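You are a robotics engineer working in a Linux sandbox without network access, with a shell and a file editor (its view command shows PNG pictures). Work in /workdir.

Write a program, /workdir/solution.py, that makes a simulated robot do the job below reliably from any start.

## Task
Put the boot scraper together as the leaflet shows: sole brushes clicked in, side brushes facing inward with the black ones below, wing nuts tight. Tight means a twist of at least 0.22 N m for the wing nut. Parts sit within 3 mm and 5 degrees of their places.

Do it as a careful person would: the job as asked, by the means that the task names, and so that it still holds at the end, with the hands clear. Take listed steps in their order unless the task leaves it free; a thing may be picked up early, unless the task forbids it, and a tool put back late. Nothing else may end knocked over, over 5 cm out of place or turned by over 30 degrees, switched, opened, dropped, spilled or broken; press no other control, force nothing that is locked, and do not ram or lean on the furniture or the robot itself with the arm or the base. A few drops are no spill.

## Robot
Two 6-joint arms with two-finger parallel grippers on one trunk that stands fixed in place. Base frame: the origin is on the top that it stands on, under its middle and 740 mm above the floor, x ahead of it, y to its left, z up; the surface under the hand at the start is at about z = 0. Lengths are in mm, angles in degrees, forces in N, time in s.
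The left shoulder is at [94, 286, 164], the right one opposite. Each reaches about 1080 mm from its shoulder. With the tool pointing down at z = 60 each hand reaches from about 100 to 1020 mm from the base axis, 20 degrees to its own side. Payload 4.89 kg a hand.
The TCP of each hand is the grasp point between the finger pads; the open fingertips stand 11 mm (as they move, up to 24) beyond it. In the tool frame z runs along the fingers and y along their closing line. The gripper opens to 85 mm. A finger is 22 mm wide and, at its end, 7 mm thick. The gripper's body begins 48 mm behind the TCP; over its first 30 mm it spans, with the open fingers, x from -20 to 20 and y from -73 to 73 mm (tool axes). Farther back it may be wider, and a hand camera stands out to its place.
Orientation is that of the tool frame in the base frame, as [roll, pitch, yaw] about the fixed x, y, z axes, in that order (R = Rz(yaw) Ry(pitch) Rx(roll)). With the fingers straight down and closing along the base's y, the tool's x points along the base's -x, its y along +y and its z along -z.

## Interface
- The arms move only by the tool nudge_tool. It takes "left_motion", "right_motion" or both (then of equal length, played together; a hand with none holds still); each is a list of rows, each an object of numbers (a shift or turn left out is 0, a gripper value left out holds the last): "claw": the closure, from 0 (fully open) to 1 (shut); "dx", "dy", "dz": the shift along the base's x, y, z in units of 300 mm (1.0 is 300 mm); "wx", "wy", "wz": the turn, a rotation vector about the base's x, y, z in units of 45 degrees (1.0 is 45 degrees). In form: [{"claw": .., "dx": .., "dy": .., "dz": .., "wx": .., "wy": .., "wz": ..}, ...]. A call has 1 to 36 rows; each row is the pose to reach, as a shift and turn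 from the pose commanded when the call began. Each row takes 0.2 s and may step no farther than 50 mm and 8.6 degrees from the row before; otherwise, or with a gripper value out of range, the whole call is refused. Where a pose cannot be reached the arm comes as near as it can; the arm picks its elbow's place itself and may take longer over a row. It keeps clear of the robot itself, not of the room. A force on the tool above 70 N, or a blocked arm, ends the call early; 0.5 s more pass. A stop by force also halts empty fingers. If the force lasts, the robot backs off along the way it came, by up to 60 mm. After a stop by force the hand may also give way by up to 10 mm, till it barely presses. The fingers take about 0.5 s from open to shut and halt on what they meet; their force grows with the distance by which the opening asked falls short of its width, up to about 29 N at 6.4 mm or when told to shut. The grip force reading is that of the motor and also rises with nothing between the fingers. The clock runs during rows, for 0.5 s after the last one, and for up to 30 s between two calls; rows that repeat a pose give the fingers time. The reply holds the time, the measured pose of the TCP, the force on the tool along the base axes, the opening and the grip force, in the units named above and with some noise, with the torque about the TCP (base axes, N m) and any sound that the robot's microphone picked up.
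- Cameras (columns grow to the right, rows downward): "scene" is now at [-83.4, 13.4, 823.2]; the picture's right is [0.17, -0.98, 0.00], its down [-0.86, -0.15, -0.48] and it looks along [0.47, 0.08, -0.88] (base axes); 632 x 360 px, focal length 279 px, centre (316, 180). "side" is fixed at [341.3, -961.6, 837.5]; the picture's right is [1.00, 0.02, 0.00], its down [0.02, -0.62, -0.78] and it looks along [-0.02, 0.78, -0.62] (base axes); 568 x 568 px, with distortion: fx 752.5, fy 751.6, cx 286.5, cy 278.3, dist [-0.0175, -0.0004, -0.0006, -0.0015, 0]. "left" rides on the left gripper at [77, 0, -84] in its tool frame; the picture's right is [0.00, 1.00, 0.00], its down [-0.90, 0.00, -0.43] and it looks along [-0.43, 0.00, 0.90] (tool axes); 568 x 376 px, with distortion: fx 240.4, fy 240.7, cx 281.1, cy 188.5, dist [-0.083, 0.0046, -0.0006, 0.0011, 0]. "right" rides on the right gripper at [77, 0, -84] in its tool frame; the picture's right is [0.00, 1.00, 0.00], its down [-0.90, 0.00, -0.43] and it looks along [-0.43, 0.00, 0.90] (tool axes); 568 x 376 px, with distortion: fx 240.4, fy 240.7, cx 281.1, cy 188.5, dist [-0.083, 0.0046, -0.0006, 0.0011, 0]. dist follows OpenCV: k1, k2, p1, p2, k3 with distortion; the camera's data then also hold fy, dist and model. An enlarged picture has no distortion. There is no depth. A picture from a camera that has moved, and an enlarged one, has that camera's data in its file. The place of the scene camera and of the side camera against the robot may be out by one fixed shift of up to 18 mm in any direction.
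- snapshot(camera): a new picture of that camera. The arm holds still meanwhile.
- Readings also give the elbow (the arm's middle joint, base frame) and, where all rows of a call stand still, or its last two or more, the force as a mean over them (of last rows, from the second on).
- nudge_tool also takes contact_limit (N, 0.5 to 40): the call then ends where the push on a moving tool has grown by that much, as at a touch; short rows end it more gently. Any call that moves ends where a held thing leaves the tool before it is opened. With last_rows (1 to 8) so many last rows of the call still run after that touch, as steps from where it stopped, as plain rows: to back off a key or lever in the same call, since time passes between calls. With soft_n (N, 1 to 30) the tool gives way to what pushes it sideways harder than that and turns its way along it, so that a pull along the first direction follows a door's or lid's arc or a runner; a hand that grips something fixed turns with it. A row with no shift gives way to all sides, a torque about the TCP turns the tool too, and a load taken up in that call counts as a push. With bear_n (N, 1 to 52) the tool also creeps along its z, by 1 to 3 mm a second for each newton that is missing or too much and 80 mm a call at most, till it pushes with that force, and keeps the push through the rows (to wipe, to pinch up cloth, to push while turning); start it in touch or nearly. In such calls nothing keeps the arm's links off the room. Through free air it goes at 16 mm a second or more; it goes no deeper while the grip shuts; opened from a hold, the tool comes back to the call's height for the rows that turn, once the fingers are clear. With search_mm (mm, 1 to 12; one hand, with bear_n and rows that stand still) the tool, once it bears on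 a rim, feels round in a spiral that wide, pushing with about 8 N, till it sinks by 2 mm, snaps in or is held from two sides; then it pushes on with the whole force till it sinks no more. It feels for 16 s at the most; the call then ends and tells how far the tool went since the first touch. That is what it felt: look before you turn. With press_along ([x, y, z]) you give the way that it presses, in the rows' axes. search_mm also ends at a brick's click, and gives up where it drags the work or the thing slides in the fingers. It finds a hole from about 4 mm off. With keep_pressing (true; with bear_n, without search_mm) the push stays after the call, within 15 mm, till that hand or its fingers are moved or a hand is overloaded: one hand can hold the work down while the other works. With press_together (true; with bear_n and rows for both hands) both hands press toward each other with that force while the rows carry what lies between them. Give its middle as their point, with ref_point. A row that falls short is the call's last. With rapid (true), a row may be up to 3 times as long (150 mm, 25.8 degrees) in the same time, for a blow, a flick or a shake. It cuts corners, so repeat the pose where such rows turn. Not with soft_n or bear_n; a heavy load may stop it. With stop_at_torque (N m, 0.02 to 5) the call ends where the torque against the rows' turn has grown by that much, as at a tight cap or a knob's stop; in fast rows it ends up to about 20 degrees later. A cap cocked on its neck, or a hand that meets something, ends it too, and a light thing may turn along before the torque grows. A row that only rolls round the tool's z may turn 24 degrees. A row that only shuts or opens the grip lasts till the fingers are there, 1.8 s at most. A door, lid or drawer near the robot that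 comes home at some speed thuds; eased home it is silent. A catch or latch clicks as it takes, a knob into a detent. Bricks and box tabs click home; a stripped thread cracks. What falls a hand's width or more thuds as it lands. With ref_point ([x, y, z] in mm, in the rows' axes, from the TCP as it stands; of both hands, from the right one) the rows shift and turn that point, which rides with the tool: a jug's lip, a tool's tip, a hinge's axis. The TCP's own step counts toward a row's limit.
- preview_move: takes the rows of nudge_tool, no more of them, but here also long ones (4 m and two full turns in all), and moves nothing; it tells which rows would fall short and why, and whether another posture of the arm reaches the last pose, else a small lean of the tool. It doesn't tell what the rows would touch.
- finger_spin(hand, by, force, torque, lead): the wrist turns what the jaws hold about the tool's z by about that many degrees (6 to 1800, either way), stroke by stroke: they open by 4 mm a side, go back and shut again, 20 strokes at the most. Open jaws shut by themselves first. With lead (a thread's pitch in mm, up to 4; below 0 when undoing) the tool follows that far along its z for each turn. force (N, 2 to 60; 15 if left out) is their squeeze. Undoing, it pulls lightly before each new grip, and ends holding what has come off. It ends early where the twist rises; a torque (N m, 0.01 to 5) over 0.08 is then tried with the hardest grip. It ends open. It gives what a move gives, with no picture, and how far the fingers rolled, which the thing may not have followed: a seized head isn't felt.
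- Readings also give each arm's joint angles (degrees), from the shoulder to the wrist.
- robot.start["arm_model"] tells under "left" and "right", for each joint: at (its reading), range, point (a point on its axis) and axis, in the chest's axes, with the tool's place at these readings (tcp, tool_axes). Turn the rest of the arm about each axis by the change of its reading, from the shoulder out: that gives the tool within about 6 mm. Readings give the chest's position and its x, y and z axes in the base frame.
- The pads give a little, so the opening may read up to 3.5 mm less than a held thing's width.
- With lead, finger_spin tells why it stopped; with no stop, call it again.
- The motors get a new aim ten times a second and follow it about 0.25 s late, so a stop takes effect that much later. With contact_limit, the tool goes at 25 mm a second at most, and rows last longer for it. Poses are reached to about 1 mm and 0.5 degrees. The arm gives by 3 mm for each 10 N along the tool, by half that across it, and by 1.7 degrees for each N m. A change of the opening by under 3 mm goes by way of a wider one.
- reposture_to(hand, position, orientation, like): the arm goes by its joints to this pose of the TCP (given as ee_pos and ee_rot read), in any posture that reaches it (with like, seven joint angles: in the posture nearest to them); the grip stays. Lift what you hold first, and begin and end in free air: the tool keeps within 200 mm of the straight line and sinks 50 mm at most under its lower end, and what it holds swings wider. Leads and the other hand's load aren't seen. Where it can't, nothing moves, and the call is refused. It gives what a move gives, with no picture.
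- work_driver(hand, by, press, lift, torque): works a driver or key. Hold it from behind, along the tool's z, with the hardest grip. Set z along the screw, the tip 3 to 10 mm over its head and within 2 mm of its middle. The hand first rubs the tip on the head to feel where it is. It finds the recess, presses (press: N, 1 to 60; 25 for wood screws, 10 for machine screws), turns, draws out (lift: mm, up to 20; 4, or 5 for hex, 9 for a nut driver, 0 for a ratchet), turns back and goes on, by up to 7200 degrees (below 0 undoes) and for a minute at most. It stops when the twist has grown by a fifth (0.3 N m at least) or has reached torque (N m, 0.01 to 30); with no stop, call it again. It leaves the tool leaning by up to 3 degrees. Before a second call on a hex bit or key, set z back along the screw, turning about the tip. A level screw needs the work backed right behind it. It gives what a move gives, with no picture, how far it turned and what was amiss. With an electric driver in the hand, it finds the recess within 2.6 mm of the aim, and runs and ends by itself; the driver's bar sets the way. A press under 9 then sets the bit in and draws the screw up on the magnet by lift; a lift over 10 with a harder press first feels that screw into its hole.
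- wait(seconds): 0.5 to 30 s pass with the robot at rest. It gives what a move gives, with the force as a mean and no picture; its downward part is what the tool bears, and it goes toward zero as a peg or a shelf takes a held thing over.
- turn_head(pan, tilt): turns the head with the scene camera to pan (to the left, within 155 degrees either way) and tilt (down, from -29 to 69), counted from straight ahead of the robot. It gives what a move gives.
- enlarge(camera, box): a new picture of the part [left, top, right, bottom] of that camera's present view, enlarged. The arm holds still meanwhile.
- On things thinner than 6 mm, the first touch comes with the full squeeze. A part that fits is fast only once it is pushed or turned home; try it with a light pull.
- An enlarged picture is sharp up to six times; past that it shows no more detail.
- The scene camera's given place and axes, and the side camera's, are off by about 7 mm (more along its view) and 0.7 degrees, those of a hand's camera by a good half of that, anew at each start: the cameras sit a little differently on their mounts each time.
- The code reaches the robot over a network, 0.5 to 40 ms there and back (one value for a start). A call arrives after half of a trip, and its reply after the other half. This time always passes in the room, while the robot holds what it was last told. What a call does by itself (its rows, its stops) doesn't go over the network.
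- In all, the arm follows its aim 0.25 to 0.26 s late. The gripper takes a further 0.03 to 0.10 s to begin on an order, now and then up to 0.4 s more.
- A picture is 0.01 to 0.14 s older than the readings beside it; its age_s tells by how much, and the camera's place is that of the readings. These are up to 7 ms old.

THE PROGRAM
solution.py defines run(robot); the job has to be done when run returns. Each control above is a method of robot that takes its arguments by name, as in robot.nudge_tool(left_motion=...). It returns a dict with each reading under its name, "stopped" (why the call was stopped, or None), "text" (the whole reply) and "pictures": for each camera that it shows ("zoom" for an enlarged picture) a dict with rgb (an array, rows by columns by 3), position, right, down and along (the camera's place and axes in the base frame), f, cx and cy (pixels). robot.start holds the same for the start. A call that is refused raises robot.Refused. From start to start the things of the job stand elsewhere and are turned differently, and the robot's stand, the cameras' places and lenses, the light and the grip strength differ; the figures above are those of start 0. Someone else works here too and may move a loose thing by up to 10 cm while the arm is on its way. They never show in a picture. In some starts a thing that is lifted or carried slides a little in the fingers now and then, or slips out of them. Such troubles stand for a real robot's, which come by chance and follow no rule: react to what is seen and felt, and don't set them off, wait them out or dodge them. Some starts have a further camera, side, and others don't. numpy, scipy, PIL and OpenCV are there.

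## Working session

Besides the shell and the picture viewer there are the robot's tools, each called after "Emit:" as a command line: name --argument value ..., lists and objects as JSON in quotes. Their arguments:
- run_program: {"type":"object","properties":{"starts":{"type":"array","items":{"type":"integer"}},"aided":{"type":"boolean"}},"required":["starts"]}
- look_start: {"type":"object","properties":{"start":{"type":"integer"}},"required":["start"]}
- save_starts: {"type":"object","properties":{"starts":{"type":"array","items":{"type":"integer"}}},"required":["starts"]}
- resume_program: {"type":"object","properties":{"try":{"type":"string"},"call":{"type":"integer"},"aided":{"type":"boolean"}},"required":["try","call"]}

Start 0 reads:
time_s: 0.0
left_ee_pos: [418.4, 373.5, 297.6]
left_ee_rot: [180.0, 0.0, 180.0]
left_wrist_force: [0.3, 0.0, -0.3]
left_moment: [0.01, -0.03, 0.01]
left_gripper_width: 85.1
left_gripper_force: 0.0
left_joint angles: [-14.4, -21.5, 0.0, 114.4, 92.9, 90.0, -14.4]
left_elbow: [-90.0, 376.2, 556.1]
right_ee_pos: [557.8, -60.9, 333.7]
right_ee_rot: [180.0, 0.0, -180.0]
right_wrist_force: [-0.2, 0.2, -0.6]
right_moment: [0.02, 0.03, 0.0]
right_gripper_width: 85.2
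right_gripper_force: 0.0
right_joint angles: [23.2, 14.6, 0.0, 75.4, 90.0, 90.0, 23.2]
right_elbow: [156.0, -373.0, 574.4]
chest position: [-0.1, 0.1, 163.9]
chest axes: [[1.0, 0.0, 0.0], [0.0, 1.0, 0.0], [0.0, 0.0, 1.0]]
head pan, tilt: [10.0, 61.3]
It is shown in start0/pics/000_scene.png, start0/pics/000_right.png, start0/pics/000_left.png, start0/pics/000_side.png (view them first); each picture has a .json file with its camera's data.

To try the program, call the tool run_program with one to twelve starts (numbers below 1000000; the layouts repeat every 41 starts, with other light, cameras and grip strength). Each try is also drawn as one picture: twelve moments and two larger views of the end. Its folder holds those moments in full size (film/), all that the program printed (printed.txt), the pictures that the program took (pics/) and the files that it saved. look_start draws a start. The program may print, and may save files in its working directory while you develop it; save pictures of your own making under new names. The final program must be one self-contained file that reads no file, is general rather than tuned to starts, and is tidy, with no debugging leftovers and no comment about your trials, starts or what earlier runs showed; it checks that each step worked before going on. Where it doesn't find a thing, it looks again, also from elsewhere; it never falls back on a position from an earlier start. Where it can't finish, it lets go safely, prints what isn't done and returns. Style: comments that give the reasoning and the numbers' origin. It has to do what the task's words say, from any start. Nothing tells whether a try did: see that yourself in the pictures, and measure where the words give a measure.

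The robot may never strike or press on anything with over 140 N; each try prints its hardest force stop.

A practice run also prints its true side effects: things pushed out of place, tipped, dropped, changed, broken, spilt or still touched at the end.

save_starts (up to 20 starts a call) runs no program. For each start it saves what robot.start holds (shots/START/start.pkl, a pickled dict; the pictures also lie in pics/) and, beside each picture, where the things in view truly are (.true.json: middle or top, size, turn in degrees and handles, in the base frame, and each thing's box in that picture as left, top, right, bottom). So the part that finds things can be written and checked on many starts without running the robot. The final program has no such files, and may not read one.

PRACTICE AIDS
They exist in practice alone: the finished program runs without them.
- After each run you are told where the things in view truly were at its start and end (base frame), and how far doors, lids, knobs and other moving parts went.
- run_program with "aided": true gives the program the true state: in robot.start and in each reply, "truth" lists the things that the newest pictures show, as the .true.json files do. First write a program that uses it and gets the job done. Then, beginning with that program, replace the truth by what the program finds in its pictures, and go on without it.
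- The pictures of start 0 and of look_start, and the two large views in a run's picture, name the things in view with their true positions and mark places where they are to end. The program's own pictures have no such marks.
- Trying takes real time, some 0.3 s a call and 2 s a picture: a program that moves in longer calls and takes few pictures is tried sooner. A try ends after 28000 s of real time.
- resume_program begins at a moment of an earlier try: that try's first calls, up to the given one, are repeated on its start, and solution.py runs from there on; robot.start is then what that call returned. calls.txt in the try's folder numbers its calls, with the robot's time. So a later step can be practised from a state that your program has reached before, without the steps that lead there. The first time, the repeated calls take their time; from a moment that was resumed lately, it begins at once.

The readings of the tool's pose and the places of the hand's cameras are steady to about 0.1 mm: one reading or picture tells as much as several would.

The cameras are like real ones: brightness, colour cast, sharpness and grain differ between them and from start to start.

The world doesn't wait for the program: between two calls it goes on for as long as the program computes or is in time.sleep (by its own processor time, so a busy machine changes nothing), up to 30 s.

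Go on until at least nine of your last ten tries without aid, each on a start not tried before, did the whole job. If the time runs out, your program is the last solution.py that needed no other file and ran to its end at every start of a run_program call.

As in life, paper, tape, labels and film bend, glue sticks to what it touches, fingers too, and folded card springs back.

```bash
cd /workdir; ls -laR . | head -50; nproc; free -g; python3 -V
```

```text
.:
total 16
drwxr-xr-x  4 agent agent 4096 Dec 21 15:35 .
drwxr-xr-x 22 root  root  4096 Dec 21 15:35 ..
drwxr-xr-x  2 agent agent 4096 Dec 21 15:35 pics
drwxr-xr-x  3 agent agent 4096 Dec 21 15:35 start0

./pics:
total 8
drwxr-xr-x 2 agent agent 4096 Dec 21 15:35 .
drwxr-xr-x 4 agent agent 4096 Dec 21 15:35 ..

./start0:
total 12
drwxr-xr-x 3 agent agent 4096 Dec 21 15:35 .
drwxr-xr-x 4 agent agent 4096 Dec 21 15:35 ..
drwxr-xr-x 2 agent agent 4096 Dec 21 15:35 pics

./start0/pics:
total 1416
drwxr-xr-x 2 agent agent   4096 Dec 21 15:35 .
drwxr-xr-x 3 agent agent   4096 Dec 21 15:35 ..
-rw-r--r-- 1 agent agent    268 Jan  1  1970 000_left.json
-rw-r--r-- 1 agent agent 305432 Jan  1  1970 000_left.png
-rw-r--r-- 1 agent agent    269 Jan  1  1970 000_right.json
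-rw-r--r-- 1 agent agent 297670 Jan  1  1970 000_right.png
-rw-r--r-- 1 agent agent    192 Jan  1  1970 000_scene.json
-rw-r--r-- 1 agent agent 386585 Jan  1  1970 000_scene.png
-rw-r--r-- 1 agent agent    274 Jan  1  1970 000_side.json
-rw-r--r-- 1 agent agent 427206 Jan  1  1970 000_side.png
2
               total        used        free      shared  buff/cache   available
Mem:               3           0           3           0           0           3
Swap:              0           0           0
Python 3.13.15
```

View /workdir/start0/pics/000_scene.png

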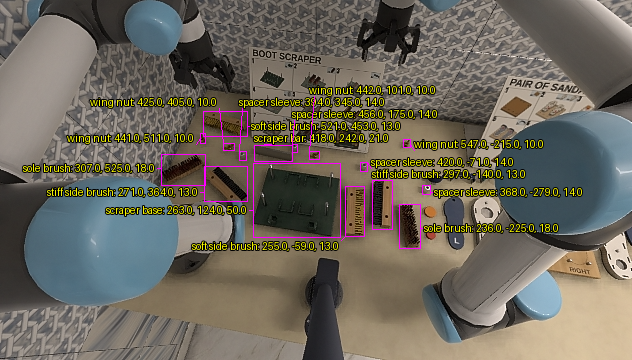

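View /workdir/start0/pics/000_right.png

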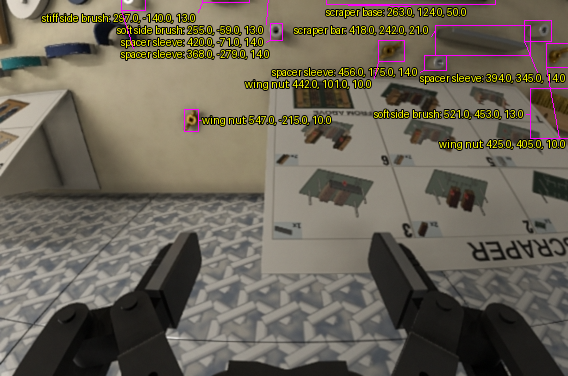

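View /workdir/start0/pics/000_left.png

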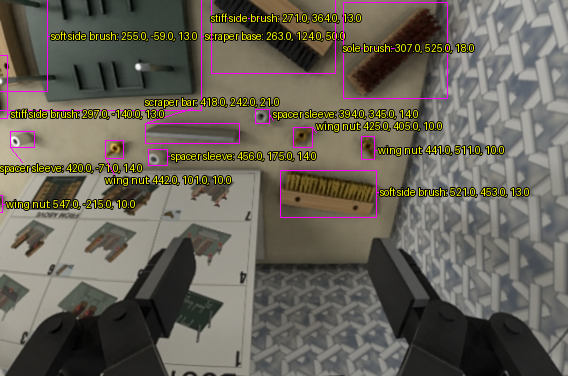

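View /workdir/start0/pics/000_side.png

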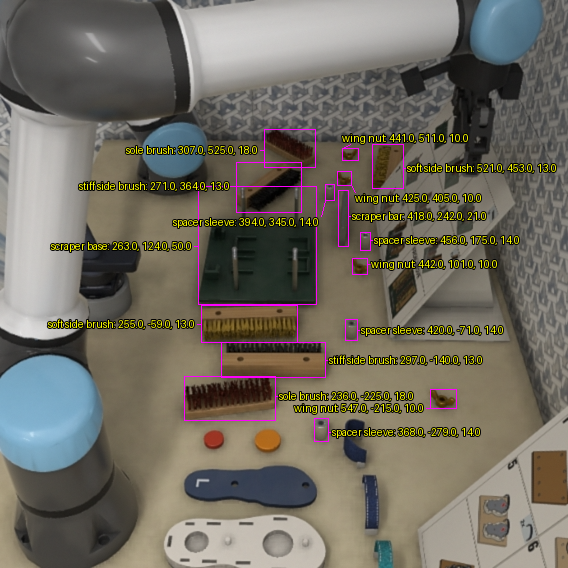

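Emit:
save_starts --starts '[0,1,2,3,4,5,6,7,8,9,10,11,12,13,14,15,16,17,18,19]'

```text
shots/0: start.pkl, pics/000_scene.true.json, pics/000_right.true.json, pics/000_left.true.json, pics/000_side.true.json
shots/1: start.pkl, pics/000_scene.true.json, pics/000_right.true.json, pics/000_left.true.json, pics/000_side.true.json
shots/2: start.pkl, pics/000_scene.true.json, pics/000_right.true.json, pics/000_left.true.json, pics/000_side.true.json
shots/3: start.pkl, pics/000_scene.true.json, pics/000_right.true.json, pics/000_left.true.json, pics/000_side.true.json
shots/4: start.pkl, pics/000_scene.true.json, pics/000_right.true.json, pics/000_left.true.json, pics/000_side.true.json
shots/5: start.pkl, pics/000_scene.true.json, pics/000_right.true.json, pics/000_left.true.json, pics/000_side.true.json
shots/6: start.pkl, pics/000_scene.true.json, pics/000_right.true.json, pics/000_left.true.json, pics/000_side.true.json
shots/7: start.pkl, pics/000_scene.true.json, pics/000_right.true.json, pics/000_left.true.json, pics/000_side.true.json
shots/8: start.pkl, pics/000_scene.true.json, pics/000_right.true.json, pics/000_left.true.json, pics/000_side.true.json
shots/9: start.pkl, pics/000_scene.true.json, pics/000_right.true.json, pics/000_left.true.json, pics/000_side.true.json
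shots/10: start.pkl, pics/000_scene.true.json, pics/000_right.true.json, pics/000_left.true.json, pics/000_side.true.json
shots/11: start.pkl, pics/000_scene.true.json, pics/000_right.true.json, pics/000_left.true.json, pics/000_side.true.json
shots/12: start.pkl, pics/000_scene.true.json, pics/000_right.true.json, pics/000_left.true.json, pics/000_side.true.json
shots/13: start.pkl, pics/000_scene.true.json, pics/000_right.true.json, pics/000_left.true.json, pics/000_side.true.json
shots/14: start.pkl, pics/000_scene.true.json, pics/000_right.true.json, pics/000_left.true.json, pics/000_side.true.json
shots/15: start.pkl, pics/000_scene.true.json, pics/000_right.true.json, pics/000_left.true.json, pics/000_side.true.json
shots/16: start.pkl, pics/000_scene.true.json, pics/000_right.true.json, pics/000_left.true.json, pics/000_side.true.json
shots/17: start.pkl, pics/000_scene.true.json, pics/000_right.true.json, pics/000_left.true.json, pics/000_side.true.json
shots/18: start.pkl, pics/000_scene.true.json, pics/000_right.true.json, pics/000_left.true.json, pics/000_side.true.json
shots/19: start.pkl, pics/000_scene.true.json, pics/000_right.true.json, pics/000_left.true.json, pics/000_side.true.json
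```

```bash
cd /workdir; cat start0/pics/*.json; ls shots shots/0 shots/0/pics; cat shots/0/pics/*scene.true.json; pip list 2>/dev/null
```

```text
{"position": [341.4, 373.7, 382.5], "right": [-0.0011, 1.0, 0.0012], "down": [0.9024, 0.0005, 0.431], "along": [0.431, 0.0015, -0.9024], "f": 240.4, "cx": 281.1, "cy": 188.5, "fy": 240.7, "dist": [-0.083, 0.0046, -0.0006, 0.0011, 0], "model": "radial", "age_s": 0.052}{"position": [480.8, -61.1, 417.9], "right": [-0.0015, 1.0, 0.001], "down": [0.9022, 0.0008, 0.4312], "along": [0.4312, 0.0016, -0.9022], "f": 240.4, "cx": 281.1, "cy": 188.5, "fy": 240.7, "dist": [-0.083, 0.0046, -0.0006, 0.0011, 0], "model": "radial", "age_s": 0.046}{"position": [-83.4, 13.4, 823.2], "right": [0.173, -0.9849, 0.0], "down": [-0.8638, -0.1518, -0.4805], "along": [0.4732, 0.0831, -0.877], "f": 279.4, "cx": 316.0, "cy": 180.0, "age_s": 0.041}{"position": [341.3, -961.6, 837.5], "right": [0.9997, 0.0243, 0.0], "down": [0.0151, -0.6202, -0.7843], "along": [-0.019, 0.784, -0.6204], "f": 752.5, "cx": 286.5, "cy": 278.3, "fy": 751.6, "dist": [-0.0175, -0.0004, -0.0006, -0.0015, 0], "model": "radial", "age_s": 0.063}shots:
0
1
10
11
12
13
14
15
16
17
18
19
2
3
4
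5
6
7
8
9

shots/0:
pics
start.pkl

shots/0/pics:
000_left.json
000_left.png
000_left.true.json
000_right.json
000_right.png
000_right.true.json
000_scene.json
000_scene.png
000_scene.true.json
000_side.json
000_side.png
000_side.true.json
{"time_s": 0.0, "things": [{"name": "scraper base", "centre": [263.0, 124.0, 50.0], "size": [244.0, 200.0, 100.0], "yaw": -90.0, "tilt": 0, "foot_top_z": [0.0, 101.0], "box": [253, 163, 340, 237]}, {"name": "scraper bar", "centre": [418.0, 242.0, 21.0], "size": [130.0, 12.0, 42.0], "yaw": -94.0, "tilt": 0, "foot_top_z": [0.0, 42.0], "box": [254, 145, 292, 161]}, {"name": "stiff side brush", "centre": [271.0, 364.0, 13.0], "size": [53.0, 156.0, 26.0], "yaw": -34.0, "tilt": 0, "foot_top_z": [0.0, 26.0], "box": [204, 166, 247, 201]}, {"name": "soft side brush", "centre": [521.0, 453.0, 13.0], "size": [53.0, 156.0, 26.0], "yaw": 170.0, "tilt": 0, "foot_top_z": [0.0, 26.0], "box": [203, 111, 247, 136]}, {"name": "stiff side brush", "centre": [297.0, -140.0, 13.0], "size": [53.0, 156.0, 26.0], "yaw": 91.0, "tilt": 0, "foot_top_z": [0.0, 26.0], "box": [372, 180, 392, 229]}, {"name": "soft side brush", "centre": [255.0, -59.0, 13.0], "size": [53.0, 156.0, 26.0], "yaw": -86.0, "tilt": 0, "foot_top_z": [0.0, 26.0], "box": [345, 186, 364, 236]}, {"name": "spacer sleeve", "centre": [456.0, 175.0, 14.0], "size": [18.0, 18.0, 28.0], "yaw": 67.0, "tilt": 0, "foot_top_z": [0.0, 28.0], "box": [292, 144, 297, 152]}, {"name": "spacer sleeve", "centre": [394.0, 345.0, 14.0], "size": [18.0, 18.0, 28.0], "yaw": 56.0, "tilt": 0, "foot_top_z": [0.0, 28.0], "box": [239, 151, 246, 160]}, {"name": "spacer sleeve", "centre": [420.0, -71.0, 14.0], "size": [18.0, 18.0, 28.0], "yaw": 32.0, "tilt": 0, "foot_top_z": [0.0, 28.0], "box": [360, 162, 367, 171]}, {"name":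 "spacer sleeve", "centre": [368.0, -279.0, 14.0], "size": [18.0, 18.0, 28.0], "yaw": -115.0, "tilt": 0, "foot_top_z": [0.0, 28.0], "box": [422, 185, 430, 194]}, {"name": "sole brush", "centre": [307.0, 525.0, 18.0], "size": [36.0, 130.0, 36.0], "yaw": -136.0, "tilt": 0, "foot_top_z": [0.0, 36.0], "box": [161, 154, 205, 185]}, {"name": "sole brush", "centre": [236.0, -225.0, 18.0], "size": [36.0, 130.0, 36.0], "yaw": -79.0, "tilt": 0, "foot_top_z": [0.0, 36.0], "box": [399, 204, 420, 248]}, {"name": "wing nut", "centre": [425.0, 405.0, 10.0], "size": [39.0, 17.0, 21.0], "yaw": 134.0, "tilt": 0, "foot_top_z": [0.0, 21.0], "box": [223, 143, 234, 150]}, {"name": "wing nut", "centre": [441.0, 511.0, 10.0], "size": [39.0, 17.0, 21.0], "yaw": 24.0, "tilt": 0, "foot_top_z": [0.0, 21.0], "box": [200, 133, 205, 143]}, {"name": "wing nut", "centre": [442.0, 101.0, 10.0], "size": [39.0, 17.0, 21.0], "yaw": 128.0, "tilt": 0, "foot_top_z": [0.0, 21.0], "box": [309, 151, 319, 159]}, {"name": "wing nut", "centre": [547.0, -215.0, 10.0], "size": [39.0, 17.0, 21.0], "yaw": 149.0, "tilt": 0, "foot_top_z": [0.0, 21.0], "box": [403, 139, 410, 147]}]}
```

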